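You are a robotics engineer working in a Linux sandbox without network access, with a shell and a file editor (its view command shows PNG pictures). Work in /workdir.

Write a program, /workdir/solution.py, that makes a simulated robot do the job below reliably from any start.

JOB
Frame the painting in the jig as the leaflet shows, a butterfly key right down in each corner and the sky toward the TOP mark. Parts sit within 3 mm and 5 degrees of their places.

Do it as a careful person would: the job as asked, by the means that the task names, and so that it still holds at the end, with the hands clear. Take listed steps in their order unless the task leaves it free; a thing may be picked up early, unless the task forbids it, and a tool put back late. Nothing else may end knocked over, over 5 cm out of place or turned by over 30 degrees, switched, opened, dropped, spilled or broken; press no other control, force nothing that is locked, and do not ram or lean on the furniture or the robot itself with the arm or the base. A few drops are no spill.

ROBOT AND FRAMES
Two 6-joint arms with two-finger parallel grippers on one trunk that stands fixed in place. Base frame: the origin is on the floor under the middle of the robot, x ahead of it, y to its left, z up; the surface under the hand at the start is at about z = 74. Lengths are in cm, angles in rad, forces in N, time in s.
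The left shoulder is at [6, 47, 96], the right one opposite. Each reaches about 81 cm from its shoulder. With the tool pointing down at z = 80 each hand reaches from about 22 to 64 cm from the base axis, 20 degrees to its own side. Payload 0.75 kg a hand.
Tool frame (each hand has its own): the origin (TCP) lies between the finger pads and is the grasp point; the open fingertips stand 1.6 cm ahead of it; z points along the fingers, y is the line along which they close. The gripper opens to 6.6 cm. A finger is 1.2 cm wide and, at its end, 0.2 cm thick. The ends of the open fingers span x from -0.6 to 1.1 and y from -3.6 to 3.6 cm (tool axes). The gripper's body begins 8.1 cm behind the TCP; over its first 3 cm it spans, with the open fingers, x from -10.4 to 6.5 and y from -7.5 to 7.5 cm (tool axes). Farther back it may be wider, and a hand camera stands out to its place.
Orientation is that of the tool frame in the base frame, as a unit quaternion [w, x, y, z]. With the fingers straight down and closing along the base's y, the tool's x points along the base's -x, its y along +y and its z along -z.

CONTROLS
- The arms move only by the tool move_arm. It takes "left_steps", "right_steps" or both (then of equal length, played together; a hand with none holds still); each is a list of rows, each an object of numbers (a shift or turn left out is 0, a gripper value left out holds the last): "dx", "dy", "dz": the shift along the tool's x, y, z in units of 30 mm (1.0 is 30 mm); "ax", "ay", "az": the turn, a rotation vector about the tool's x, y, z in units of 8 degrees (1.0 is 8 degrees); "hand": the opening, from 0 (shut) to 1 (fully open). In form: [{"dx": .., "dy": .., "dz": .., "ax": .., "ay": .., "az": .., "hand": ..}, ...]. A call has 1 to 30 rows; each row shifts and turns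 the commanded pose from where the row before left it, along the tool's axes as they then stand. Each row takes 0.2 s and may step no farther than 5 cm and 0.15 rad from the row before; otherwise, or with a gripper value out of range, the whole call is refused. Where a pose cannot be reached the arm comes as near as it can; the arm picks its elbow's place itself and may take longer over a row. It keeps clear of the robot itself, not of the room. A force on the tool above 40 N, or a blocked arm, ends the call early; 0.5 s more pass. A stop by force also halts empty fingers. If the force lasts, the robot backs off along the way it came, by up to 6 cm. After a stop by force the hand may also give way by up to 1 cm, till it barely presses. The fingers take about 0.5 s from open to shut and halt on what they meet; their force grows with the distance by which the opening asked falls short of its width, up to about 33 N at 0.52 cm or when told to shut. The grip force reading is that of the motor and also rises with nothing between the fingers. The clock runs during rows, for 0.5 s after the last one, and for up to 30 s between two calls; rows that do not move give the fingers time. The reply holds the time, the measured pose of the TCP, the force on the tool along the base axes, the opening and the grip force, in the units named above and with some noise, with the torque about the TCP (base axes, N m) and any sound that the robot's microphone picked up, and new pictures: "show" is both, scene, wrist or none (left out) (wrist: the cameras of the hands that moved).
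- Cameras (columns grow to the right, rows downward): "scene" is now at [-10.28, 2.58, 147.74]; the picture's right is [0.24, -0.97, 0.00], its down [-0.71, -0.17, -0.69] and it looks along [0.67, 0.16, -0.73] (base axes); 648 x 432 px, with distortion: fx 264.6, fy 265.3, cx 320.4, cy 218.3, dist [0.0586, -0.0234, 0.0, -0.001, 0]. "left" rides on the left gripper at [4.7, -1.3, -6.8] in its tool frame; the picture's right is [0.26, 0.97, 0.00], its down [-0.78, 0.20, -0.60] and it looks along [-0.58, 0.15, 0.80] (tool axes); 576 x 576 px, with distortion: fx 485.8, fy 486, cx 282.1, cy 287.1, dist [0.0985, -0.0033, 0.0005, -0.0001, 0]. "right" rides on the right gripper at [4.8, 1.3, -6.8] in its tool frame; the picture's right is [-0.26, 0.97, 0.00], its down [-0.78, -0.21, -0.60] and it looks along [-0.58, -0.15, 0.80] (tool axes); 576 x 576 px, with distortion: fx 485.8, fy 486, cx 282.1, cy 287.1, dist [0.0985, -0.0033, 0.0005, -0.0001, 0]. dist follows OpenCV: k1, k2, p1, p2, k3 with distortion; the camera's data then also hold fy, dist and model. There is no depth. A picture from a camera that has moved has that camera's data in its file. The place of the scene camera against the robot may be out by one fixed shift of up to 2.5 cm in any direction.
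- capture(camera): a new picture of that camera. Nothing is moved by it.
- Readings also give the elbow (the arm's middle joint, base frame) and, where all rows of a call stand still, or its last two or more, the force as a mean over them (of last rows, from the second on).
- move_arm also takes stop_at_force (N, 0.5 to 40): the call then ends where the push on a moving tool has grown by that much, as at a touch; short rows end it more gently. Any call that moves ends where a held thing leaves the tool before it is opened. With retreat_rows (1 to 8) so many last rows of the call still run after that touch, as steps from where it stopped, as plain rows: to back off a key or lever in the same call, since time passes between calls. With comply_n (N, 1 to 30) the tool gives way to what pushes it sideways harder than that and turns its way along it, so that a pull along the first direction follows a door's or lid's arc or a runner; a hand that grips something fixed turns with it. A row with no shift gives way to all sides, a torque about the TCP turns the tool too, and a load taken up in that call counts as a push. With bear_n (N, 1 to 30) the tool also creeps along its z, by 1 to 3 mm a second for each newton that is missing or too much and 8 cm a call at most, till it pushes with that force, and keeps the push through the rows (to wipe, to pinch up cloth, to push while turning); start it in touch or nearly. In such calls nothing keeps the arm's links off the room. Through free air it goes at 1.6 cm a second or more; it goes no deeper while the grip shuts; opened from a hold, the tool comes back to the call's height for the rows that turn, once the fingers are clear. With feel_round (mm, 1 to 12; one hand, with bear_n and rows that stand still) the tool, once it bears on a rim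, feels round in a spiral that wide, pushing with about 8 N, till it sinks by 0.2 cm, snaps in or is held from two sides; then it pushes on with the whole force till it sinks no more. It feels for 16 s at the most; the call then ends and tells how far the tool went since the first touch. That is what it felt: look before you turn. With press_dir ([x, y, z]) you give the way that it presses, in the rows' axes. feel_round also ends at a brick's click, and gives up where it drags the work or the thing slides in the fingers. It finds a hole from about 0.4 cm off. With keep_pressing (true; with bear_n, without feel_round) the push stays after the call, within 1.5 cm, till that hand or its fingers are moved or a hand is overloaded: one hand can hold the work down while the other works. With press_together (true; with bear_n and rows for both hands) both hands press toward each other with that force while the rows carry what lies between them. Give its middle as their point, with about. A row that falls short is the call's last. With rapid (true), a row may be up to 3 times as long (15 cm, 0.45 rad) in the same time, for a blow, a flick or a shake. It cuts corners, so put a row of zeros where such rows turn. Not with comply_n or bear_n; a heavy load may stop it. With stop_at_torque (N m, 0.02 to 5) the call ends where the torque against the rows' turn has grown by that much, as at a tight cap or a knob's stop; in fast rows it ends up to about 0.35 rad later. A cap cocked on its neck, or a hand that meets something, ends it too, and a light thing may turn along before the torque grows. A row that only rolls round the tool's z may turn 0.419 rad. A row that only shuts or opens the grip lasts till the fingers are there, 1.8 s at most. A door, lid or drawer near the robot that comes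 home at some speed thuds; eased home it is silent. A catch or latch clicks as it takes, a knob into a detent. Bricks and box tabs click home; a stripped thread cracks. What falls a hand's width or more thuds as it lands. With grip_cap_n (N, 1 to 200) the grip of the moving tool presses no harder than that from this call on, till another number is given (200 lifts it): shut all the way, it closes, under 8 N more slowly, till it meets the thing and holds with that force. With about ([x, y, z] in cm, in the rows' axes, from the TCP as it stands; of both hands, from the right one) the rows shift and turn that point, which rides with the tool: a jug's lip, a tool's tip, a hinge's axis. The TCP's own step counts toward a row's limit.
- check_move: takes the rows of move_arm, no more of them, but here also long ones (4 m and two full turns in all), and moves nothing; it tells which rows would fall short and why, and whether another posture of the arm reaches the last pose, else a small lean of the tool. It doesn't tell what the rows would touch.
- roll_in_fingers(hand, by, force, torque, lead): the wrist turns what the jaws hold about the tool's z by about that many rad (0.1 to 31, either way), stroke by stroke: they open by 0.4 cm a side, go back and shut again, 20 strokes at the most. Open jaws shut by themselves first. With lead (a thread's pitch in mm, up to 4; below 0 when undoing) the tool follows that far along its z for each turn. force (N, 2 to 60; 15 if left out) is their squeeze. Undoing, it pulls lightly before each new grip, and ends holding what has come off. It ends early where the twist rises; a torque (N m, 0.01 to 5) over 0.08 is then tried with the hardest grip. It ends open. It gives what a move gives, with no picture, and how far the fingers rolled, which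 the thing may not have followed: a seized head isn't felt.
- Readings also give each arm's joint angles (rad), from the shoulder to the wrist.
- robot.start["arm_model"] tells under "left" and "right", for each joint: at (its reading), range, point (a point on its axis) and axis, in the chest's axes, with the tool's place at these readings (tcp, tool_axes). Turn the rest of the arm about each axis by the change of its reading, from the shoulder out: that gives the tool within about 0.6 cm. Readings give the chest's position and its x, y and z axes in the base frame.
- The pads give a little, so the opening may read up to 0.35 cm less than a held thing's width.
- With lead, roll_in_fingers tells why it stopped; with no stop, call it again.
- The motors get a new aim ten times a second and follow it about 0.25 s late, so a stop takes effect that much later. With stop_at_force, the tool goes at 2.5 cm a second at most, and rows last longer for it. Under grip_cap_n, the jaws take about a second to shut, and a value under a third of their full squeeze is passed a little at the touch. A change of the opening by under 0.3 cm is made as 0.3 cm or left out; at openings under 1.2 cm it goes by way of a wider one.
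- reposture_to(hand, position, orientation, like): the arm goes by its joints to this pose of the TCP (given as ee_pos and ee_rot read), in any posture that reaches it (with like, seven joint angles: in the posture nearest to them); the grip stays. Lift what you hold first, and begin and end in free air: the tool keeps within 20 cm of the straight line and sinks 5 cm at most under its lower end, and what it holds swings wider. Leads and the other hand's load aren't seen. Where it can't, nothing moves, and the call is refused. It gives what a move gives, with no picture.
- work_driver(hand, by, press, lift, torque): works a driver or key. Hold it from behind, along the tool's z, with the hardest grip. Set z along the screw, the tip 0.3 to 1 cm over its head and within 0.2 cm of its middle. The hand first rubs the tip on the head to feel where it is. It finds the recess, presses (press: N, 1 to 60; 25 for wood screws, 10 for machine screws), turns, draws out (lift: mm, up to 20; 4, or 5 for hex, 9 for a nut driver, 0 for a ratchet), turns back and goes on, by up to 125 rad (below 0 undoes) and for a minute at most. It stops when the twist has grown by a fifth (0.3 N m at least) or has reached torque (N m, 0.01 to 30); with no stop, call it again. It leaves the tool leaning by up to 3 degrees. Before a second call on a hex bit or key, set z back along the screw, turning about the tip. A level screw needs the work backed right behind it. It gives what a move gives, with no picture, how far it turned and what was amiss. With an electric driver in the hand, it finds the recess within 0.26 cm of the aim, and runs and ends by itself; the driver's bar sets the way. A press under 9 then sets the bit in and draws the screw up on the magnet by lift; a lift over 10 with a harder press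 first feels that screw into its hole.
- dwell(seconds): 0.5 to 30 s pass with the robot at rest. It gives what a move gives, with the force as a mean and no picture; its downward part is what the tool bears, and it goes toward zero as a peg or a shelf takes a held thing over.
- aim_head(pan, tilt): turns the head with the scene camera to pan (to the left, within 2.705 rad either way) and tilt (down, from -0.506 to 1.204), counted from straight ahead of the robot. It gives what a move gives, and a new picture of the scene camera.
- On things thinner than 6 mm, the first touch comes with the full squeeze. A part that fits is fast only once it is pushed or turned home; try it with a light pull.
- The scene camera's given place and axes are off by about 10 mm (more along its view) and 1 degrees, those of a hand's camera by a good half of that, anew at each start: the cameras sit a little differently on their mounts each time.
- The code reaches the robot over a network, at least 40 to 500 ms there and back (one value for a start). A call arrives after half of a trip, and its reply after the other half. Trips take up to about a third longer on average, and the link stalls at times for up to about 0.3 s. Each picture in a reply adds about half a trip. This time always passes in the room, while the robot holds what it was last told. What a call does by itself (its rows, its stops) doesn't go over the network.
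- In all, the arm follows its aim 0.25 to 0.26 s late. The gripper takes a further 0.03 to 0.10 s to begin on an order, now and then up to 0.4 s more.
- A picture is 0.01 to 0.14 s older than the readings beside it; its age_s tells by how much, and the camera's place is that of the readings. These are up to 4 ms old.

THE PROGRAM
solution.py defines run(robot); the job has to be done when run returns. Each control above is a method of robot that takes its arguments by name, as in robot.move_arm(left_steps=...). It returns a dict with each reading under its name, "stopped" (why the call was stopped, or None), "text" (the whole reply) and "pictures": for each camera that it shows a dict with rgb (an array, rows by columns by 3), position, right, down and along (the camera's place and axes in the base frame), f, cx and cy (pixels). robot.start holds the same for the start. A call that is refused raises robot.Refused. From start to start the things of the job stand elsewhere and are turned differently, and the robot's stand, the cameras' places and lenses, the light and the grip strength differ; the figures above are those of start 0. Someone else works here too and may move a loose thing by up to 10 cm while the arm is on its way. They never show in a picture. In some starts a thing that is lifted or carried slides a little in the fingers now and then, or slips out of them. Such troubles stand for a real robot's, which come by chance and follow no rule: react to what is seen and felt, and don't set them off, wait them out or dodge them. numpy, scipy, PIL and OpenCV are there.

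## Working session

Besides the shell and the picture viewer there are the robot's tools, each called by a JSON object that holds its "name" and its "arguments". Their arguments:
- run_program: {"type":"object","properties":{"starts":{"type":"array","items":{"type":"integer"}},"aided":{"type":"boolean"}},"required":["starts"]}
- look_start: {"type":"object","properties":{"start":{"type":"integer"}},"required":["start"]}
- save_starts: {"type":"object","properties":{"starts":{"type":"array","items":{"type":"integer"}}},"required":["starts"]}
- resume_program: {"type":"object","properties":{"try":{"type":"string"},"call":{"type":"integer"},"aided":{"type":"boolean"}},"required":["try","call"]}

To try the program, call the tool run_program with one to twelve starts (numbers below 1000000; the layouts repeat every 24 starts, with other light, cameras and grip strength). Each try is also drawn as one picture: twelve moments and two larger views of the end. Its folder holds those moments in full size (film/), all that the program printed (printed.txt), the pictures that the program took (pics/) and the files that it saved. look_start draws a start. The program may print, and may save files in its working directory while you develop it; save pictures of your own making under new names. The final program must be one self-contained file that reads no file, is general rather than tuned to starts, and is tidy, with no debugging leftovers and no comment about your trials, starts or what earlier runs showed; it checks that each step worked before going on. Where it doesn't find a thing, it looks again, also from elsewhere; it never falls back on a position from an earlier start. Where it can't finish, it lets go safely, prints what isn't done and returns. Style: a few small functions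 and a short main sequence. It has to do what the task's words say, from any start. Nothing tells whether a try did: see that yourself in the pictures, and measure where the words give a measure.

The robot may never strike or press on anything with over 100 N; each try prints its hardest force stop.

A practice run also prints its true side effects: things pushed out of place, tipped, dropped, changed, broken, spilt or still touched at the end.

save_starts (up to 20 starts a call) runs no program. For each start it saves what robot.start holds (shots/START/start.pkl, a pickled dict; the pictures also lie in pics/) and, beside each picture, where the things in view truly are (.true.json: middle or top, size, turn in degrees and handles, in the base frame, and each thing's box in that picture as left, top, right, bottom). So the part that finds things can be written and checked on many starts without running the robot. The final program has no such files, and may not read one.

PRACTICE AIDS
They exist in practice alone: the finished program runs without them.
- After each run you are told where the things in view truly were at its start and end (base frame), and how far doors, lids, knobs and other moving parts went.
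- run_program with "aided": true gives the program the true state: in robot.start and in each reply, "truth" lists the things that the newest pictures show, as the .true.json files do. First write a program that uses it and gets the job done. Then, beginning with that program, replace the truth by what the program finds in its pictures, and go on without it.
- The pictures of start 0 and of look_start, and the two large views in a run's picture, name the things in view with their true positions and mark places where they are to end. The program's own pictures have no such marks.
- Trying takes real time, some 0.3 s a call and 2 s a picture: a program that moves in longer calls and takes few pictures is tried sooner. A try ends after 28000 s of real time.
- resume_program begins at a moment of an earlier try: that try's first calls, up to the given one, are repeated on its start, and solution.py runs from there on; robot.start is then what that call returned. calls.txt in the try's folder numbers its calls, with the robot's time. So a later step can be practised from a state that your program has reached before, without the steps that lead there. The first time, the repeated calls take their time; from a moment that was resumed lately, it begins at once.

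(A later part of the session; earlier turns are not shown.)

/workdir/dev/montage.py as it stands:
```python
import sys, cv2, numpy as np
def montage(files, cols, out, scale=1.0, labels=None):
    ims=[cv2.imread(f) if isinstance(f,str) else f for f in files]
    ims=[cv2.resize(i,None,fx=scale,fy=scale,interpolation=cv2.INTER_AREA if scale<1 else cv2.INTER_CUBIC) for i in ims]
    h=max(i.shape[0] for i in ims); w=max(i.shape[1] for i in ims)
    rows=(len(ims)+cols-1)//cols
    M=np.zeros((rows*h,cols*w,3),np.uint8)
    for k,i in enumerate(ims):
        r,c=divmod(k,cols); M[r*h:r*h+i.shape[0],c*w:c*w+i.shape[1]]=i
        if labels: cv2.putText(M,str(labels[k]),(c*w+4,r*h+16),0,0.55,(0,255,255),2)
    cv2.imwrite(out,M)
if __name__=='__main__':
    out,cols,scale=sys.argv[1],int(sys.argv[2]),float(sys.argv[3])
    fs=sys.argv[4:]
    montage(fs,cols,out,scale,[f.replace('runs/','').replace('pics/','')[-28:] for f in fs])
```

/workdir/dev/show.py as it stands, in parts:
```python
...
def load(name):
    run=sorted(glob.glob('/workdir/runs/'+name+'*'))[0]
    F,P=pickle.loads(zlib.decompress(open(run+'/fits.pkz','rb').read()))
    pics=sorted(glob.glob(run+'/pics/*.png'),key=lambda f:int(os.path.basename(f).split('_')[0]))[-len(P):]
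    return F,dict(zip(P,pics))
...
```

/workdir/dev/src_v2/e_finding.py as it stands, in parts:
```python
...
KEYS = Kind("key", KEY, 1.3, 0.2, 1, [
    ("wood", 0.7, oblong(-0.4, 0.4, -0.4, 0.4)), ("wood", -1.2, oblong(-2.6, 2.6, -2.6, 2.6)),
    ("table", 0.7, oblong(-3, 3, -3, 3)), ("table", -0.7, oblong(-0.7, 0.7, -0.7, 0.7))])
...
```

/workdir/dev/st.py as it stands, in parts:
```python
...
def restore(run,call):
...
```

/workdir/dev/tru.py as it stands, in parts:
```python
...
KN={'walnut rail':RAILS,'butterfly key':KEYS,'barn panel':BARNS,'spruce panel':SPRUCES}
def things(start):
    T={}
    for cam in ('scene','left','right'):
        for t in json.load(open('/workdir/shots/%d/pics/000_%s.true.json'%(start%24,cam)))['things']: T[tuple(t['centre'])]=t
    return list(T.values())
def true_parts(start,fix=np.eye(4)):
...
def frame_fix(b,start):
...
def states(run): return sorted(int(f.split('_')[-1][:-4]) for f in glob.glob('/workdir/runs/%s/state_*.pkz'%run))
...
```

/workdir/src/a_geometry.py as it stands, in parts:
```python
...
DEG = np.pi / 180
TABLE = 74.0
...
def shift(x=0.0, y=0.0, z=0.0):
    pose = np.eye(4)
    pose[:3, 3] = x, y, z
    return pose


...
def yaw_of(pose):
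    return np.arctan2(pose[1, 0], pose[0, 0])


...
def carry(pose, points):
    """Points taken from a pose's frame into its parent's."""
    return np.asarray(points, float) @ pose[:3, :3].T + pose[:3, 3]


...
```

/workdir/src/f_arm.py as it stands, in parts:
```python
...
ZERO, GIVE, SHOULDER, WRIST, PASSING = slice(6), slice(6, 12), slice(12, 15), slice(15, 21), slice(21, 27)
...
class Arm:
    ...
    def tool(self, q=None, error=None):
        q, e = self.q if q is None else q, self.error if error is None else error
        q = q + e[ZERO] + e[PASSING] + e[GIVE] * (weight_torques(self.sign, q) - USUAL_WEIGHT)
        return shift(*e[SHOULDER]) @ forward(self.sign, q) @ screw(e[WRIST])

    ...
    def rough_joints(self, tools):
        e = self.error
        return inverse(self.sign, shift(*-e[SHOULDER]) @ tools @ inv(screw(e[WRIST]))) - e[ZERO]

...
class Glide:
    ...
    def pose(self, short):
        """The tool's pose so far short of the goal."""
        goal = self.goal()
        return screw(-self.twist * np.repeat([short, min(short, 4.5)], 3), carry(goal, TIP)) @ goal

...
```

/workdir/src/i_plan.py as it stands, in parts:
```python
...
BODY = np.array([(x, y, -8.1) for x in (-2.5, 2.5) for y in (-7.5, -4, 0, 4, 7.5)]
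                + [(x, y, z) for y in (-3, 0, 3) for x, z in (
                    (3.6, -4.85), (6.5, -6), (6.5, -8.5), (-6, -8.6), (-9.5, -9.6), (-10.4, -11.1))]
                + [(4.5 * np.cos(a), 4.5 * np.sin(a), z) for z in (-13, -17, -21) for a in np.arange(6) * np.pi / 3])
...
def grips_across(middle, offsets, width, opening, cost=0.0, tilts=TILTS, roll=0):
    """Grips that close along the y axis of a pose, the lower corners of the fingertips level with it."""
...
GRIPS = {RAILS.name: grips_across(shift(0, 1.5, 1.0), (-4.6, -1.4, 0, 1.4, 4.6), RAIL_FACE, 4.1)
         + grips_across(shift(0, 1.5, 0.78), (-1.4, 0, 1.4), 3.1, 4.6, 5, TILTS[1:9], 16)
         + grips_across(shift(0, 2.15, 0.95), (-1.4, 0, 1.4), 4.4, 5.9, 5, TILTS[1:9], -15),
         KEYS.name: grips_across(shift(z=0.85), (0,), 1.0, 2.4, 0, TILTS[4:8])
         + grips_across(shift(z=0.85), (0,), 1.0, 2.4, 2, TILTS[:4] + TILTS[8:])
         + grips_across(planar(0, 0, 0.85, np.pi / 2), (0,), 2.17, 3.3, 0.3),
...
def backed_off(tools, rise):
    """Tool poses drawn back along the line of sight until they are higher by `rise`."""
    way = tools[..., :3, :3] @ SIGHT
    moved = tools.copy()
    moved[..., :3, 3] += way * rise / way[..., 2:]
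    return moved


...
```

```bash
cd /workdir; cat dev/x_debug.py dev/build.py dev/ed.py dev/lg.sh dev/x_survey.py dev/st.py dev/tru.py dev/t_feas.py dev/t_why.py
```

```text
# ---- debugging hooks (never part of the final program)
import pickle, time, traceback, sys, os
np.set_printoptions(precision=2, suppress=True, linewidth=200)
_LOG = open('log.txt', 'w'); _N = {'call': 0, 'pic': 0, 'depth': 0}; _ST = {}; _FITS = []; _PICS = []
def dbg(*a):
    print('  ' * _N['depth'] + '[%d]' % _N['call'], *a, file=_LOG, flush=True)
def _pl(P): return '(%.2f %.2f %.2f y%.1f t%.1f)' % (*P[:3, 3], yaw_of(P) / DEG, np.arccos(np.clip(abs(P[2, 2]), 0, 1)) / DEG)
class _Robot:
    def __init__(s, r): s._r = r; s.start = r.start; s.Refused = r.Refused
    def __getattr__(s, n):
        f = getattr(s._r, n)
        def g(**k):
            _N['call'] += 1; r = f(**k); _ST['reply'] = r if 'clock' in r else _ST.get('reply', {})
            if r.get('stopped') or 'short by' in r['text']: dbg('STOP', r.get('stopped'), [l for l in r['text'].split('\n') if not l.startswith(('left_', 'right_', 'chest', 'head', 'clock'))], _ST.get('q'))
            elif 'sound' in r['text'] or 'heard' in r['text']: dbg('SOUND', [l for l in r['text'].split('\n') if 'sound' in l or 'heard' in l])
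            if r.get('pictures'): _N['pic'] = _N['call']; _PICS.append(_N['call']); _ST['truth'] = r.get('truth')
            return r
        return g
_QUIET = []
def _wrap(name, before=None, after=None, owner=None):
    f = getattr(owner, name) if owner else globals()[name]
    def g(*a, **k):
        if before: dbg(name, before(*a, **k))
        _N['depth'] += 1
        try: r = f(*a, **k)
        except Trouble as e: dbg('TROUBLE', e); raise
        finally: _N['depth'] -= 1
        if after:
            t = after(r, *a, **k)
            if t is not None: dbg('=' + name, t)
        return r
    setattr(owner, name, g) if owner else globals().__setitem__(name, g)
def _shape_name(s): return {id(RAIL): 'R', id(KEY): 'K', id(PANEL): 'P', id(JIG): 'J', id(FINGER): 'F'}[id(s)]
def _after_align(fit, jobs, modes):
    pic, bodies, screens = jobs[0]; c = bodies[0].pose
    d = between(c, fit.motion @ c)
    _FITS.append((_N['pic'], pic.pose.copy(), _ST.get('gap'), [(_shape_name(b.shape), b.pose.copy()) for b in bodies],
                  [(_shape_name(b.shape), b.pose.copy()) for b in screens], modes, tuple(fit), np.packbits(pic.clear)))
    return '%s pic%d s%.2f n%d d%s r%s' % (''.join(_shape_name(b.shape) for b in bodies), _N['pic'], fit.score, fit.count, d[:3], (d[3:] / DEG).round(1))
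_wrap('align', None, _after_align)
_wrap('spot', None, lambda r, pic, kind, *a, **k: kind.name + ' ' + ' '.join('%.2f@%.0f,%.0f,%.0f' % (s, *P[:2, 3], yaw_of(P) / DEG) for s, P in r))
_wrap('bear', lambda arm, p, f: '%s %s' % (f, carry(arm.tool(), p)), lambda r, arm, p, f: '%.2f %s' % (r, carry(arm.tool(), p)), Arm); _wrap('feel_down', lambda arm: '', None, Arm)
def _gl(g, short):
    t, P = g.arm.tool(), g.pose(short)
    return '%s %.1f off %s %s F%s' % (g.arm.side[0], short, carry(t, TIP) - carry(P, TIP), (between(P, t)[3:] / DEG).round(1), np.round(_ST['reply'].get(g.arm.side + '_contact_force', 0)))
_wrap('to', None, lambda r, g, short, *a: _gl(g, short), Glide); _wrap('on', lambda g, short, *a: _gl(g, short), lambda r, g, short, *a: _gl(g, 0), Glide)
_wrap('fingers_to', None, lambda r, arm, g: '%.2f -> %.2f' % (g, arm.gap), Arm)
_wrap('route', None, lambda r, b, arm, q, *a: '%s q%s miss %s' % (arm.side[0], q, (1000 * (q - arm.q)).round()))
_wrap('inspect', lambda b, p, *a: np.array(p), lambda r, b, *a: ' '.join('%s%s%s' % (p.kind.name[0], '?' * (p.doubt > SEEN), p.pose[:2, 3].round(1)) for p in b.loose))
_wrap('survey', None, lambda r, b, *a: _pl(b.jig.pose) + ' '.join('%s%s%s' % (p.kind.name[0], '?' * (p.doubt > SEEN), p.pose[:2, 3].round(1)) for p in b.loose))
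_wrap('meet_jig', lambda b, arm: arm.side, lambda r, b, arm: '%s %s' % (arm.error[ZERO] / DEG, arm.error[SHOULDER]))
_wrap('pick', lambda b, arm, part, g: '%s %s %s tilt %.0f x %.1f w %.1f' % (arm.side, part.kind.name, _pl(part.pose), -np.arcsin(g.tool[2, 0]) / DEG, carry(g.tool, TIP)[0], g.width))
_wrap('put', lambda b, arm, pl: '%s %s' % (pl.name, _pl(b.goal(pl))))
_wrap('let_go', lambda b, arm: _pl(in_hand(arm)[0].pose))
_wrap('press', lambda b, p, s, f: '%s %s' % (f, s)); _wrap('push_rail', lambda b, p, pl: _pl(p.pose))
def _tr(p): return [(t['centre'], t['yaw'], t['tilt']) for t in (_ST.get('truth') or []) if norm(np.array(t['centre']) - carry(p.pose, p.shape.points.mean(0))) < 5 and t['name'][-3:] == p.kind.name[-3:]]
_wrap('misfit', None, lambda r, b, p, pl: '%s off %s %s' % (np.array(r), _pl(inv(b.goal(pl)) @ p.pose), _tr(p)))
def _so(r, picture, body, others):
    colours = against_table(picture); w = colours[..., 0] - colours[..., 2]
    inside = picture.silhouette([body]) & picture.clear; around = picture.silhouette([body], 12) & ~picture.silhouette([body], 5) & picture.clear & ~picture.silhouette(others, 3)
    return '%s in %.2f (%.2f) out %.2f' % (r, (w[inside] > .14).mean(), np.median(w[inside]), (w[around] > .14).mean())
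_wrap('stands_out', None, _so)
def _lu(r, bench, arm, *a):
    tr = [(t['centre'], t['yaw'], t['tilt']) for t in (_ST.get('truth') or []) if norm(np.array(t['centre']) - carry(arm.tool(), TIP)) < 6 and t['name'][-3:] == arm.held.kind.name[-3:]]
    return '%s truth %s' % (_pl(in_hand(arm)[0].pose), tr)
_wrap('line_up', None, _lu)
_wrap('check_part', None, lambda r, b, arm, pic, p, *a: '%s %s' % (r, _pl(p.pose)))
def _dump(bench, tag):
    arms = [{k: v for k, v in vars(a).items() if k not in ('robot', 'held')} for a in bench.arms]
    part = lambda p: (p.kind.name, {k: v for k, v in vars(p).items() if k not in ('kind', 'shape')})
    st = dict(arms=arms, jig=bench.jig.pose, extent=np.packbits(bench.extent), obstacles=np.round((bench.obstacles - TABLE) * 5).astype(np.uint8),
              head_fix=bench.head_fix, loose=[part(p) for p in bench.loose], fitted={k: part(p) for k, p in bench.fitted.items()}, call=_N['call'], tag=tag)
    import zlib; open('state_%d.pkz' % _N['call'], 'wb').write(zlib.compress(pickle.dumps(st)))
def _restore(bench, st):
    def part(name, d):
        p = Part({k.name: k for k in KINDS}[name], d['pose'], d['doubt']); vars(p).update(d); return p
    for a, d in zip(bench.arms, st['arms']): vars(a).update(d)
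    bench.jig = Body(JIG, st['jig']); bench.extent = np.unpackbits(st['extent']).reshape(GRID.shape[:2]) > 0
    bench.obstacles = (st['obstacles'] / 5 + TABLE).astype(np.float32); bench.head_fix = st['head_fix']
    bench.loose = [part(*p) for p in st['loose']]; bench.fitted = {k: part(*p) for k, p in st['fitted'].items()}
    _N['call'] += st['call']
_fill = fill
def fill(bench, place):
    if place.name in bench.fitted: return
    if STOP_BEFORE and place.name.startswith(STOP_BEFORE): _dump(bench, place.name); dbg('#### STOP before', place.name); raise Trouble('debug stop')
    _dump(bench, place.name); dbg('#### fill', place.name, 't=%.0f real=%.0f' % (_ST.get('reply', {}).get('clock', 0), time.time() - _ST['t0']))
    _fill(bench, place)
_Bench, _bearings, _run = Bench, get_bearings, run
def get_bearings(bench):
    if RESUME is None: return _bearings(bench)
    import base64, zlib; _restore(bench, pickle.loads(zlib.decompress(base64.b64decode(RESUME))))
def run(robot):
    _ST['t0'] = time.time(); r = _Robot(robot)
    try: _run(r)
    except Exception: traceback.print_exc(file=sys.stdout); traceback.print_exc(file=_LOG)
    dbg('#### end t=%.0f real=%.0f' % (_ST.get('reply', {}).get('clock', 0), time.time() - _ST['t0']))
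    import zlib; open('fits.pkz', 'wb').write(zlib.compress(pickle.dumps((_FITS, _PICS))))
"""build.py [final] [stop=NAME] [resume=STATEFILE] [extra.py]: concatenates src modules (and the debug hooks) into solution.py"""
import glob,sys,os,base64
os.chdir('/workdir')
opt=dict((a.split('=',1)+[1])[:2] for a in sys.argv[1:])
s=''.join(open(f).read() for f in sorted(glob.glob('src/[a-z]_*.py'))).rstrip()+'\n'
if 'final' not in opt:
    blob=base64.b64encode(open(opt['resume'],'rb').read()) if 'resume' in opt else None
    s+='\n\nSTOP_BEFORE = %r\nRESUME = %r\n'%(opt.get('stop'),blob)+open('dev/x_debug.py').read()
    s+=''.join(open(f).read() for f in opt if f.endswith('.py'))
open('solution.py','w').write(s); compile(s,'solution.py','exec')
import os; os.chdir('/workdir')
def sub(path, old, new, count=1):
    s=open(path).read(); assert old in s, (path, old[:70]); open(path,'w').write(s.replace(old,new,count))
def span(path, a, b, new):
    s=open(path).read(); i=s.index(a); j=s.index(b,i+1) if b else len(s); open(path,'w').write(s[:i]+new+s[j:])
A,B,C,D,E_,F,G,H,I,J,K,Z=['src/'+f for f in sorted(os.listdir('src')) if f.endswith('.py')][:12]
X='dev/x_debug.py'
#!/bin/bash
# lg.sh RUN [from-call] [to-call] : compact log
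f=$(ls -d /workdir/runs/$1* | head -1)/log.txt
awk -v a=${2:-0} -v b=${3:-99999} '{ if (match($0,/\[[0-9]+\]/)) n=substr($0,RSTART+1,RLENGTH-2)+0; if (n>=a && n<=b) print }' $f | cut -c1-${W:-150}
def _run(robot):
    bench = Bench(robot); get_bearings(bench); _dump(bench, 'survey')
    for kind in (RAILS, KEYS, BARNS, SPRUCES):
        try: find(bench, kind)
        except Trouble as e: print(e)
    _dump(bench, 'found')
    print(''.join(p.kind.name[0] + '?' * (p.doubt > SEEN) for p in bench.loose))
import sys; sys.path.insert(0,'/workdir/dev')
from lib import *
import zlib
def restore(run,call):
    st=pickle.loads(zlib.decompress(open(glob.glob('/workdir/runs/%s/state_%d.pkz'%(run,call))[0],'rb').read()))
    b=Bench.__new__(Bench); b.arms=[]
    def part(name,d):
        p=Part({k.name:k for k in KINDS}[name],d['pose'],d['doubt']); vars(p).update(d); return p
    for d in st['arms']:
        a=Arm.__new__(Arm); vars(a).update(d); a.held=None; b.arms.append(a)
    b.jig=Body(JIG,st['jig']); b.extent=np.unpackbits(st['extent']).reshape(GRID.shape[:2])>0
    b.obstacles=(st['obstacles']/5+TABLE).astype(np.float32); b.head_fix=st['head_fix']; b.lost_at=np.zeros(2)
    b.loose=[part(*p) for p in st['loose']]; b.fitted={k:part(*p) for k,p in st['fitted'].items()}
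    return b
def drawmap(b,without=None):
    h=b.room(without)[0]; im=cv2.applyColorMap(np.clip((h-TABLE)*12+40*(h>TABLE+.01),0,255).astype(np.uint8),cv2.COLORMAP_TURBO); im[~b.extent]//=2
    return cv2.resize(im[40:520,60:360].transpose(1,0,2)[::-1,::-1],None,fx=1.7,fy=1.7,interpolation=cv2.INTER_NEAREST)
from st import *
from show import picture
KN={'walnut rail':RAILS,'butterfly key':KEYS,'barn panel':BARNS,'spruce panel':SPRUCES}
def things(start):
    T={}
    for cam in ('scene','left','right'):
        for t in json.load(open('/workdir/shots/%d/pics/000_%s.true.json'%(start%24,cam)))['things']: T[tuple(t['centre'])]=t
    return list(T.values())
def true_parts(start,fix=np.eye(4)):
    out=[]
    for t in things(start):
        if t['name'] in KN:
            k=KN[t['name']]; P=planar(*t['centre'][:2],TABLE,t['yaw']*DEG)
            if k is RAILS: P=P@shift(y=-2.15)
            if k in (BARNS,SPRUCES): P=P@turn(2,np.pi/2)
            out.append(Part(k,fix@P,SEEN))
    return out
def mid(p): return carry(p.pose,[0,2.15*(p.kind is RAILS),0])[:2]
def frame_fix(b,start):
    T=true_parts(start); A=[];B_=[]
    for p in b.loose:
        if p.doubt<=SEEN:
            c=[t for t in T if t.shape is p.shape and norm(mid(t)-mid(p))<4.5]
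            if c: A.append(mid(min(c,key=lambda t:norm(mid(t)-mid(p))))); B_.append(mid(p))
    A,B_=np.array(A),np.array(B_); w=np.ones(len(A),bool)
    for it in range(4):
        a,c=A[w]-A[w].mean(0),B_[w]-B_[w].mean(0); ang=np.arctan2((a[:,0]*c[:,1]-a[:,1]*c[:,0]).sum(),(a*c).sum())
        fix=shift(*B_[w].mean(0))@turn(2,ang)@shift(*-A[w].mean(0)); r=norm(carry(fix,np.c_[A,0*A[:,0]])[:,:2]-B_,axis=1); w=r<max(0.7,1.5*np.median(r))
    return fix
def states(run): return sorted(int(f.split('_')[-1][:-4]) for f in glob.glob('/workdir/runs/%s/state_*.pkz'%run))
if __name__=='__main__':
  for run in sorted(glob.glob('/workdir/runs/%s_*'%sys.argv[1])):
    run=os.path.basename(run); start=int(run.split('start')[1]); b=restore(run,states(run)[-1]); fix=frame_fix(b,start); T=true_parts(start,fix); s=[]; used=[]
    for p in b.loose:
        c=[t for t in T if t.shape is p.shape and norm(mid(t)-mid(p))<2.5]
        if p.doubt>SEEN: continue
        if not c or c[0] in used: s.append('FALSE %s%s'%(p.kind.name[0],mid(p).round())); continue
        t=c[0]; used.append(t); dy=wrap(yaw_of(p.pose)-yaw_of(t.pose),np.pi if p.kind is KEYS else 2*np.pi)/DEG; d=norm(mid(t)-mid(p))
        if t.kind is not p.kind or d>.6 or abs(dy)>4: s.append('%s>%s %.1f %.0f'%(t.kind.name[0],p.kind.name[0],d,dy))
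    print(start,'fix %s %.1f'%(carry(fix,[50,0,0])[:2]-[50,0],yaw_of(fix)/DEG),' | '.join(s+['MISS %s%s'%(t.kind.name[0],mid(t).round()) for t in T if t not in used]))
from tru import *
def f(c,grips):
    own=np.array([g.cost for g in grips]); i=(c+own).argmin(); return '  - ' if not np.isfinite(c[i]) else '%4.1f'%(c+own)[i]
for run in sorted(sum((glob.glob('/workdir/runs/%s_*'%a) for a in sys.argv[1:]),[])):
    run=os.path.basename(run); start=int(run.split('start')[1]); b=restore(run,states(run)[-1]); b.loose=true_parts(start,frame_fix(b,start)); out=[]
    for p in sorted(b.loose,key=lambda p:p.kind.name):
        g=GRIPS[p.kind.name]; room=b.room(p); out.append(p.kind.name[0]+f(np.min([picking_costs(a,room,p.pose,g) for a in b.arms],0),g))
    b.loose=[]; out.append('|')
    for pl in PLACES:
        g=GRIPS[pl.kind.name]; room=b.room()
        out.append(f(np.min([e+putting_costs(a,room,b.goal(w),w.way,g) for a in b.arms for e,w in variants(pl)],0),g)); b.fitted[pl.name]=Part(pl.kind,b.goal(pl),SEEN)
    print(start,' '.join(out))
from tru import *
ims=[];labs=[]
for run in sys.argv[1:]:
    run=os.path.basename(glob.glob('/workdir/runs/'+run)[0]); start=int(run.split('start')[1]); b=restore(run,states(run)[-1]); fix=frame_fix(b,start); b.loose=true_parts(start,fix)
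    im=drawmap(b)
    for t in things(start):
        if t['name'] in ('frame leaflet','soccer ball','blue bench tray','carrier end'):
            P=fix@planar(*t['centre'],t['yaw']*DEG); sx,sy=t['size'][:2]; c=carry(P,level(oblong(-sx/2,sx/2,-sy/2,sy/2),0))
            px=np.c_[(520-(c[:,1]+70)/CELL),(360-c[:,0]/CELL)]*1.7; cv2.polylines(im,[px.astype(np.int32)],True,(255,255,255),1)
            if run.endswith('25'): print(t)
    for p in b.loose:
        g=GRIPS[p.kind.name]; room=b.room(p)
        if not np.isfinite(np.min([picking_costs(a,room,p.pose,g) for a in b.arms])):
            free=[np.full_like(room[0],TABLE)]*3
            print(start,p.kind.name,mid(p).round(),round(yaw_of(p.pose)/DEG),'free',[picking_costs(a,free,p.pose,g).min().round(1) for a in b.arms],
              'fingers only',[picking_costs(a,[room[0],room[1],free[0]],p.pose,g).min().round(1) for a in b.arms],'body only',[picking_costs(a,[free[0],free[0],room[2]],p.pose,g).min().round(1) for a in b.arms])
            m=mid(p); cv2.circle(im,(int((520-(m[1]+70)/CELL)*1.7),int((360-m[0]/CELL)*1.7)),22,(255,255,255),2)
    ims.append(im); labs.append(start)
montage(ims,2,'/workdir/dev/m.png',0.9,labs)
```

```bash
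cd /workdir; ls shots; ls shots/1/pics; cat shots/1/pics/000_scene.true.json | python3 -c "
import json,sys
for t in json.load(sys.stdin)['things']: print({k:v for k,v in t.items() if k not in ('box',)})"; cat dev/lib.py; cat dev/show.py
```

```text
0
1
10
11
12
13
14
15
16
17
18
19
2
20
21
22
23
3
4
5
6
7
8
9
000_left.json
000_left.png
000_left.true.json
000_right.json
000_right.png
000_right.true.json
000_scene.json
000_scene.png
000_scene.true.json
{'name': 'walnut rail', 'centre': [39.7, 13.6, 74.9], 'size': [18.1, 4.3, 1.8], 'yaw': 14.0, 'tilt': 0, 'foot_top_z': [74.0, 75.8]}
{'name': 'butterfly key', 'centre': [67.0, -11.6, 74.8], 'size': [2.2, 1.3, 1.6], 'yaw': -171.0, 'tilt': 0, 'foot_top_z': [74.0, 75.6]}
{'name': 'walnut rail', 'centre': [41.0, 22.2, 74.9], 'size': [18.1, 4.3, 1.8], 'yaw': 4.0, 'tilt': 0, 'foot_top_z': [74.0, 75.8]}
{'name': 'butterfly key', 'centre': [57.9, -21.8, 74.8], 'size': [2.2, 1.3, 1.6], 'yaw': 162.0, 'tilt': 0, 'foot_top_z': [74.0, 75.6]}
{'name': 'walnut rail', 'centre': [42.0, 30.6, 74.9], 'size': [18.1, 4.3, 1.8], 'yaw': 168.0, 'tilt': 0, 'foot_top_z': [74.0, 75.8]}
{'name': 'butterfly key', 'centre': [53.0, -30.6, 74.8], 'size': [2.2, 1.3, 1.6], 'yaw': 45.0, 'tilt': 0, 'foot_top_z': [74.0, 75.6]}
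{'name': 'walnut rail', 'centre': [61.9, 20.2, 74.9], 'size': [18.1, 4.3, 1.8], 'yaw': -119.0, 'tilt': 0, 'foot_top_z': [74.0, 75.8]}
{'name': 'butterfly key', 'centre': [42.8, -34.0, 74.8], 'size': [2.2, 1.3, 1.6], 'yaw': 106.0, 'tilt': 0, 'foot_top_z': [74.0, 75.6]}
{'name': 'barn panel', 'centre': [35.7, -33.8, 75.0], 'size': [5.8, 11.9, 2.0], 'yaw': -171.0, 'tilt': 0, 'foot_top_z': [74.0, 76.0]}
{'name': 'spruce panel', 'centre': [35.6, -19.1, 75.0], 'size': [5.8, 11.9, 2.0], 'yaw': -90.0, 'tilt': 0, 'foot_top_z': [74.0, 76.0]}
{'name': 'floor slat', 'centre': [40.7, 44.3, 74.7], 'size': [17.1, 3.0, 1.4], 'yaw': -1.0, 'tilt': 0, 'foot_top_z': [74.0, 75.4]}
{'name': 'carrier end', 'centre': [56.0, 50.5, 81.5], 'size': [2.8, 13.6, 15.0], 'yaw': -180.0, 'tilt': 0, 'foot_top_z': [74.0, 89.0]}
{'name': 'floor slat', 'centre': [40.7, 50.9, 74.7], 'size': [17.1, 3.0, 1.4], 'yaw': 1.0, 'tilt': 0, 'foot_top_z': [74.0, 75.4]}
{'name': 'floor slat', 'centre': [40.7, 57.5, 74.7], 'size': [17.1, 3.0, 1.4], 'yaw': 0.0, 'tilt': 0, 'foot_top_z': [74.0, 75.4]}
{'name': 'soccer ball', 'centre': [79.3, 34.3, 84.2], 'size': [19.6, 19.6, 19.6], 'yaw': -73.0, 'tilt': 19, 'foot_top_z': [71.0, 97.4]}
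import glob,os,sys
_src=os.path.join(os.path.dirname(os.path.abspath(__file__)),'..','src')
for _f in sorted(glob.glob(_src+'/[a-y]_*.py')): exec(compile(open(_f).read(),_f,'exec'))
import pickle,time,json
from montage import montage
np.set_printoptions(precision=2,suppress=True,linewidth=190)
def read_pose(r,side):
    q=r[side+'_ee_rot']; M=shift(*r[side+'_ee_pos']); M[:3,:3]=Rotation.from_quat([*q[1:],q[0]]).as_matrix(); return M
def overlay(pic,bodies,motion=np.eye(4),screens=(),g=.7,s=1,im=None,col=(0,255,0)):
    if im is None:
        im=(255*(pic.rgb[...,::-1]/255.)**g).astype(np.uint8); im[~pic.clear]//=2
        if s!=1: im=cv2.resize(im,None,fx=s,fy=s,interpolation=cv2.INTER_CUBIC)
    o=Outline(pic,bodies,screens,motion)
    for u in pic.project(carry(motion,o.points)): cv2.circle(im,tuple(int(t) for t in ((u+.5)*s-.5)*16),9,col,-1,cv2.LINE_AA,4)
    return im
def tw(t): return np.r_[t[:3],t[3:]/DEG]
"""show.py RUN call [call...] [o=0] [c=halfsize] [s=scale] [cols=n] [w=which shape letter]: montage of pictures with the last fits drawn"""
import sys; sys.path.insert(0,'/workdir/dev')
from lib import *
import zlib
from PIL import Image
SH=dict(R=RAIL,K=KEY,P=PANEL,J=JIG,F=FINGER)
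def load(name):
    run=sorted(glob.glob('/workdir/runs/'+name+'*'))[0]
    F,P=pickle.loads(zlib.decompress(open(run+'/fits.pkz','rb').read()))
    pics=sorted(glob.glob(run+'/pics/*.png'),key=lambda f:int(os.path.basename(f).split('_')[0]))[-len(P):]
    return F,dict(zip(P,pics))
def picture(f):
    d=json.load(open(f[:-4]+'.json')); d['rgb']=np.array(Image.open(f).convert('RGB')); return Picture(d)
def bodies(l): return [Body(SH[n],p) for n,p in l]
if __name__=='__main__':
    opt=dict(a.split('=') for a in sys.argv[2:] if '=' in a); calls=[int(a) for a in sys.argv[2:] if '=' not in a]
    F,files=load(sys.argv[1]); ims=[]; s=float(opt.get('s',1))
    for c in calls:
        pic=picture(files[c]); fits=[f for f in F if f[0]==c]
        im=cv2.resize((255*(pic.rgb[...,::-1]/255.)**.75).astype(np.uint8),None,fx=s,fy=s,interpolation=cv2.INTER_CUBIC); mid=pic.size/2
        best={}
        for f in fits:
            key=(''.join(n for n,_ in f[3]),tuple((f[3][0][1][:2,3]/3).round()))
            if key not in best or f[6][1]>best[key][6][1]: best[key]=f
        for (names,_),f in best.items():
            pic.pose=f[1]; col={'J':(0,255,0),'R':(255,255,0),'K':(0,0,255),'P':(255,0,255),'F':(0,255,255)}[names[0]]
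            if names[0]==opt.get('w'): mid=pic.project(carry(f[6][0]@f[3][0][1],SH[names[0]].points.mean(0)))
            if opt.get('o','1')!='0' and (opt.get('o','1')=='1' or names[0] in opt['o']): overlay(pic,bodies(f[3]),f[6][0],bodies(f[4]),s=s,im=im,col=col)
        if 'c' in opt:
            h=int(opt['c']); u,v=np.clip(mid,h,pic.size-h); im=im[int((v-h)*s):int((v+h)*s),int((u-h)*s):int((u+h)*s)]
        ims.append(im)
    montage(ims,int(opt.get('cols',min(3,len(ims)))),'/workdir/dev/m.png',1.0,calls)
```

View /workdir/shots/1/pics/000_scene.png

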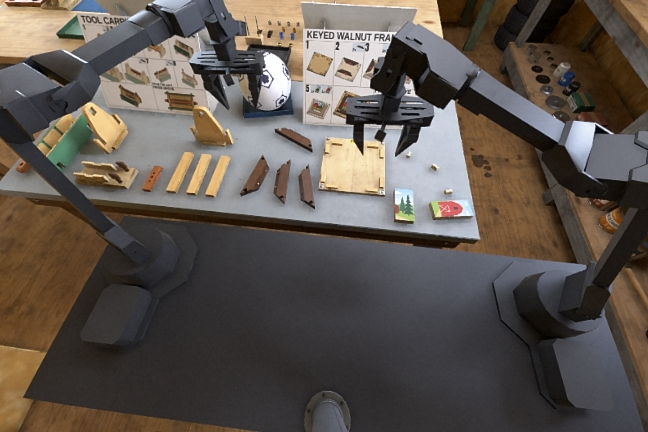

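```bash
cd /workdir/dev; cat > t_leaf.py <<'E'
from tru import *
for s in range(24):
    T=things(s); o=[]
    for t in T:
        if t['name'] in ('frame leaflet','soccer ball','blue bench tray') or 'jig' in t['name']: o.append('%s %s %s y%.0f t%s %s'%(t['name'][:8],t['centre'],t['size'],t['yaw'],t['tilt'],t['foot_top_z']))
    far=[(t['name'][0:3],t['centre'][:2],t['yaw']) for t in T if t['name'] in KN and t['centre'][0]>60]
    print(s,' | '.join(o[:0]+[x for x in o if x.startswith('frame')]),far)
E
python3 t_leaf.py; ls ../runs/027_start25/pics | head
```

```text
0  [('but', [67.1, -17.8], -158.0), ('but', [67.2, -22.9], -89.0), ('but', [62.4, -32.1], -107.0), ('wal', [62.1, 29.5], -85.0)]
1  [('but', [67.0, -11.6], -171.0), ('wal', [61.9, 20.2], -119.0)]
2  []
3  [('but', [62.1, -20.8], -73.0), ('wal', [61.5, 21.4], -94.0)]
4  [('but', [61.2, -19.6], 128.0)]
5 frame le [71.6, -11.5, 87.3] [42.0, 19.3, 26.5] y-89 t0 [74.0, 100.5] []
6  [('but', [65.0, -16.0], 27.0)]
7  []
8  [('but', [67.0, -18.6], 119.0), ('but', [68.7, -26.8], -145.0), ('but', [62.4, -22.7], 81.0)]
9  []
10  [('but', [63.1, -24.1], -150.0)]
11  [('but', [61.1, -20.8], 130.0), ('but', [65.2, -17.1], 17.0), ('but', [64.4, -27.4], -174.0), ('but', [68.9, -29.0], 155.0)]
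12  []
13  [('but', [63.6, -20.4], -22.0), ('but', [61.4, -27.0], -21.0)]
14  [('but', [66.0, -14.8], 116.0), ('but', [64.1, -20.9], 80.0), ('but', [76.5, -36.4], -33.0)]
15  [('but', [60.1, -25.6], 66.0), ('but', [65.8, -23.9], 168.0)]
16  []
17  [('but', [68.1, -29.9], 154.0)]
18  [('but', [67.5, -11.0], 88.0)]
19  [('but', [63.6, -16.8], 103.0), ('but', [61.3, -25.8], -78.0), ('but', [68.4, -28.1], 106.0)]
20  [('but', [68.5, -15.7], -135.0), ('but', [68.5, -20.9], -15.0), ('but', [73.9, -38.7], 134.0)]
21  [('wal', [60.1, 29.9], -112.0), ('but', [73.7, -33.7], -122.0)]
22 frame le [76.5, -0.5, 87.3] [42.0, 19.3, 26.5] y-83 t0 [74.0, 100.5] [('bar', [64.1, -31.7], -179.0)]
23  [('but', [65.1, -19.2], -92.0), ('but', [69.2, -24.4], 152.0), ('but', [63.9, -34.6], -36.0), ('wal', [66.9, 25.1], -91.0)]
000_left.json
000_left.png
000_right.json
000_right.png
000_scene.json
000_scene.png
002_left.json
002_left.png
004_right.json
004_right.png
```

```bash
cd /workdir/dev; ls ../runs/027_start25/pics | grep scene; ls ../runs/027_start25; cat > t_leaf2.py <<'E'
from tru import *
ims=[]
for run in ('027_start25','027_start30','027_start33','027_start34'):
    f=sorted(glob.glob('/workdir/runs/%s/pics/*scene.png'%run))[1]
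    im=cv2.imread(f); ims.append(cv2.resize(im[0:230,130:560],None,fx=2,fy=2,interpolation=cv2.INTER_CUBIC))
montage(ims,2,'/workdir/dev/m.png',1.0,[25,30,33,34])
E
python3 t_leaf2.py; grep -h leaflet ../runs/027_start25/*.txt | head
```

```text
000_scene.json
000_scene.png
020_scene.json
020_scene.png
059_scene.json
059_scene.png
067_scene.json
067_scene.png
calls.txt
film
film.png
fits.pkz
log.txt
pics
printed.txt
solution.py
state_27.pkz
state_90.pkz
```

View /workdir/dev/m.png

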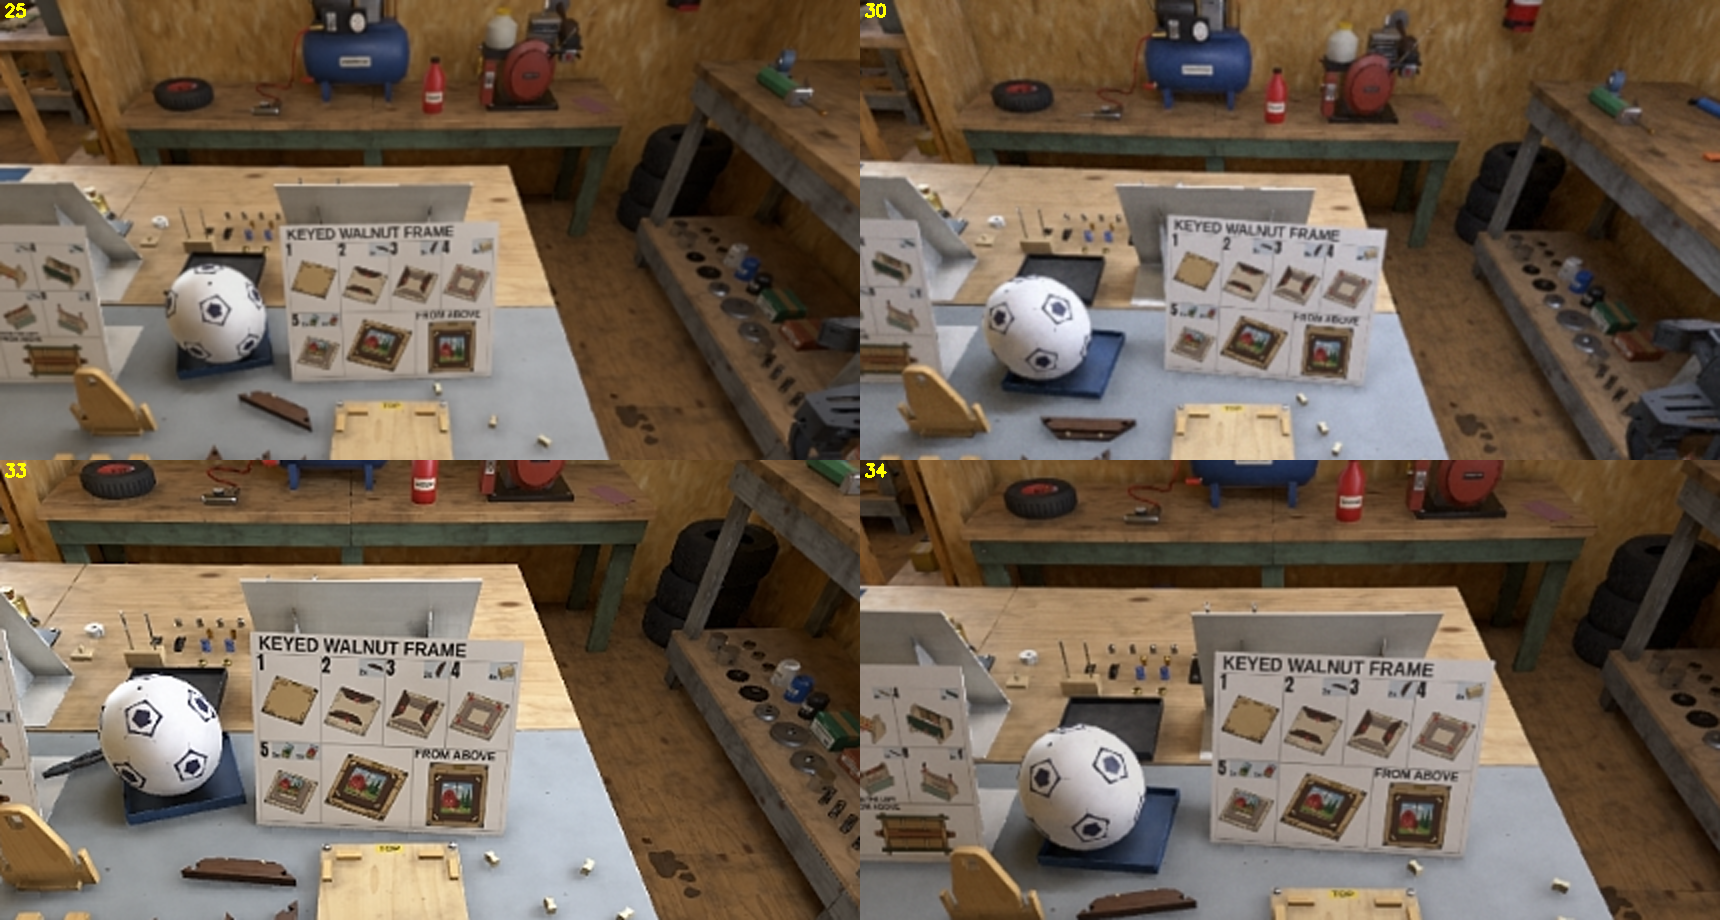

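```bash
cd /workdir/dev; cat > t_far.py <<'E'
from tru import *
run='027_start25'; b=restore(run,states(run)[-1]); fix=frame_fix(b,25); b.loose=true_parts(25,fix)
p=max((p for p in b.loose if p.kind is KEYS),key=lambda p:p.pose[0,3]); arm=b.arms[1]
print(p.pose[:3,3],yaw_of(p.pose)/DEG,arm.error[ZERO]/DEG,arm.error[SHOULDER])
for g in GRIPS[KEYS.name]:
    T=p.pose@g.tool; q=arm.rough_joints(T); 
    if np.isfinite(q).all(): print('w%.1f tilt %.0f'%(g.width,-np.arcsin(g.tool[2,0])/DEG),q,[arm.rough_joints(backed_off(T,r))[[2,5]] for r in (3.2,6.5)])
for t in (35,40,45,50,55):
  for flip in (0,np.pi):
    for s in (1,-1):
      g=grips_across(shift(z=.85),(0,),1,2.4,0,(s*t,))[int(flip>0)]; T=p.pose@g.tool; q=arm.rough_joints(T)
      if np.isfinite(q).all(): print(s*t,q,carry(T,BODY)[:,2].min()-TABLE)
E
python3 t_far.py
```

```text
[ 66.27 -11.77  74.  ] -171.78324509176196 [-0.14  0.31 -0.21 -1.76  0.28 -0.57] [-1.12  0.87  0.07]
w1.0 tilt -40 [ 0.6   1.15  0.8  -0.49  0.6  -2.34] [array([ 0.94, -2.31]), array([ 1.05, -2.3 ])]
w1.0 tilt -35 [ 0.59  1.21  0.65 -0.34  0.76 -2.49] [array([ 0.78, -2.47]), array([ 0.88, -2.47])]
w1.0 tilt -30 [ 0.58  1.34  0.35 -0.22  0.99 -2.61] [array([ 0.54, -2.59]), array([ 0.64, -2.59])]
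w1.0 tilt 35 [ 0.58  1.23  0.59 -0.32  0.78  0.63] [array([1.01, 0.76]), array([1.27, 0.87])]
-35 [ 0.59  1.21  0.65 -0.34  0.76 -2.49] 4.650091687427391
35 [ 0.58  1.23  0.59 -0.32  0.78  0.63] 3.846320199939939
-40 [ 0.6   1.15  0.8  -0.49  0.6  -2.34] 3.406777860169683
40 [ 0.59  1.16  0.76 -0.46  0.62  0.78] 3.0530435251690164
-45 [ 0.61  1.12  0.91 -0.7   0.49 -2.12] 2.144005409571392
45 [ 0.61  1.13  0.88 -0.67  0.5   0.99] 2.2430003589374934
-50 [ 0.62  1.11  0.99 -0.99  0.42 -1.83] 0.8713847964644259
50 [ 0.62  1.11  0.97 -0.96  0.42  1.27] 1.42235561885785
-55 [ 0.63  1.11  1.05 -1.34  0.4  -1.49] -0.40139856785613404
55 [ 0.62  1.11  1.03 -1.31  0.39  1.62] 0.597354906920927
```

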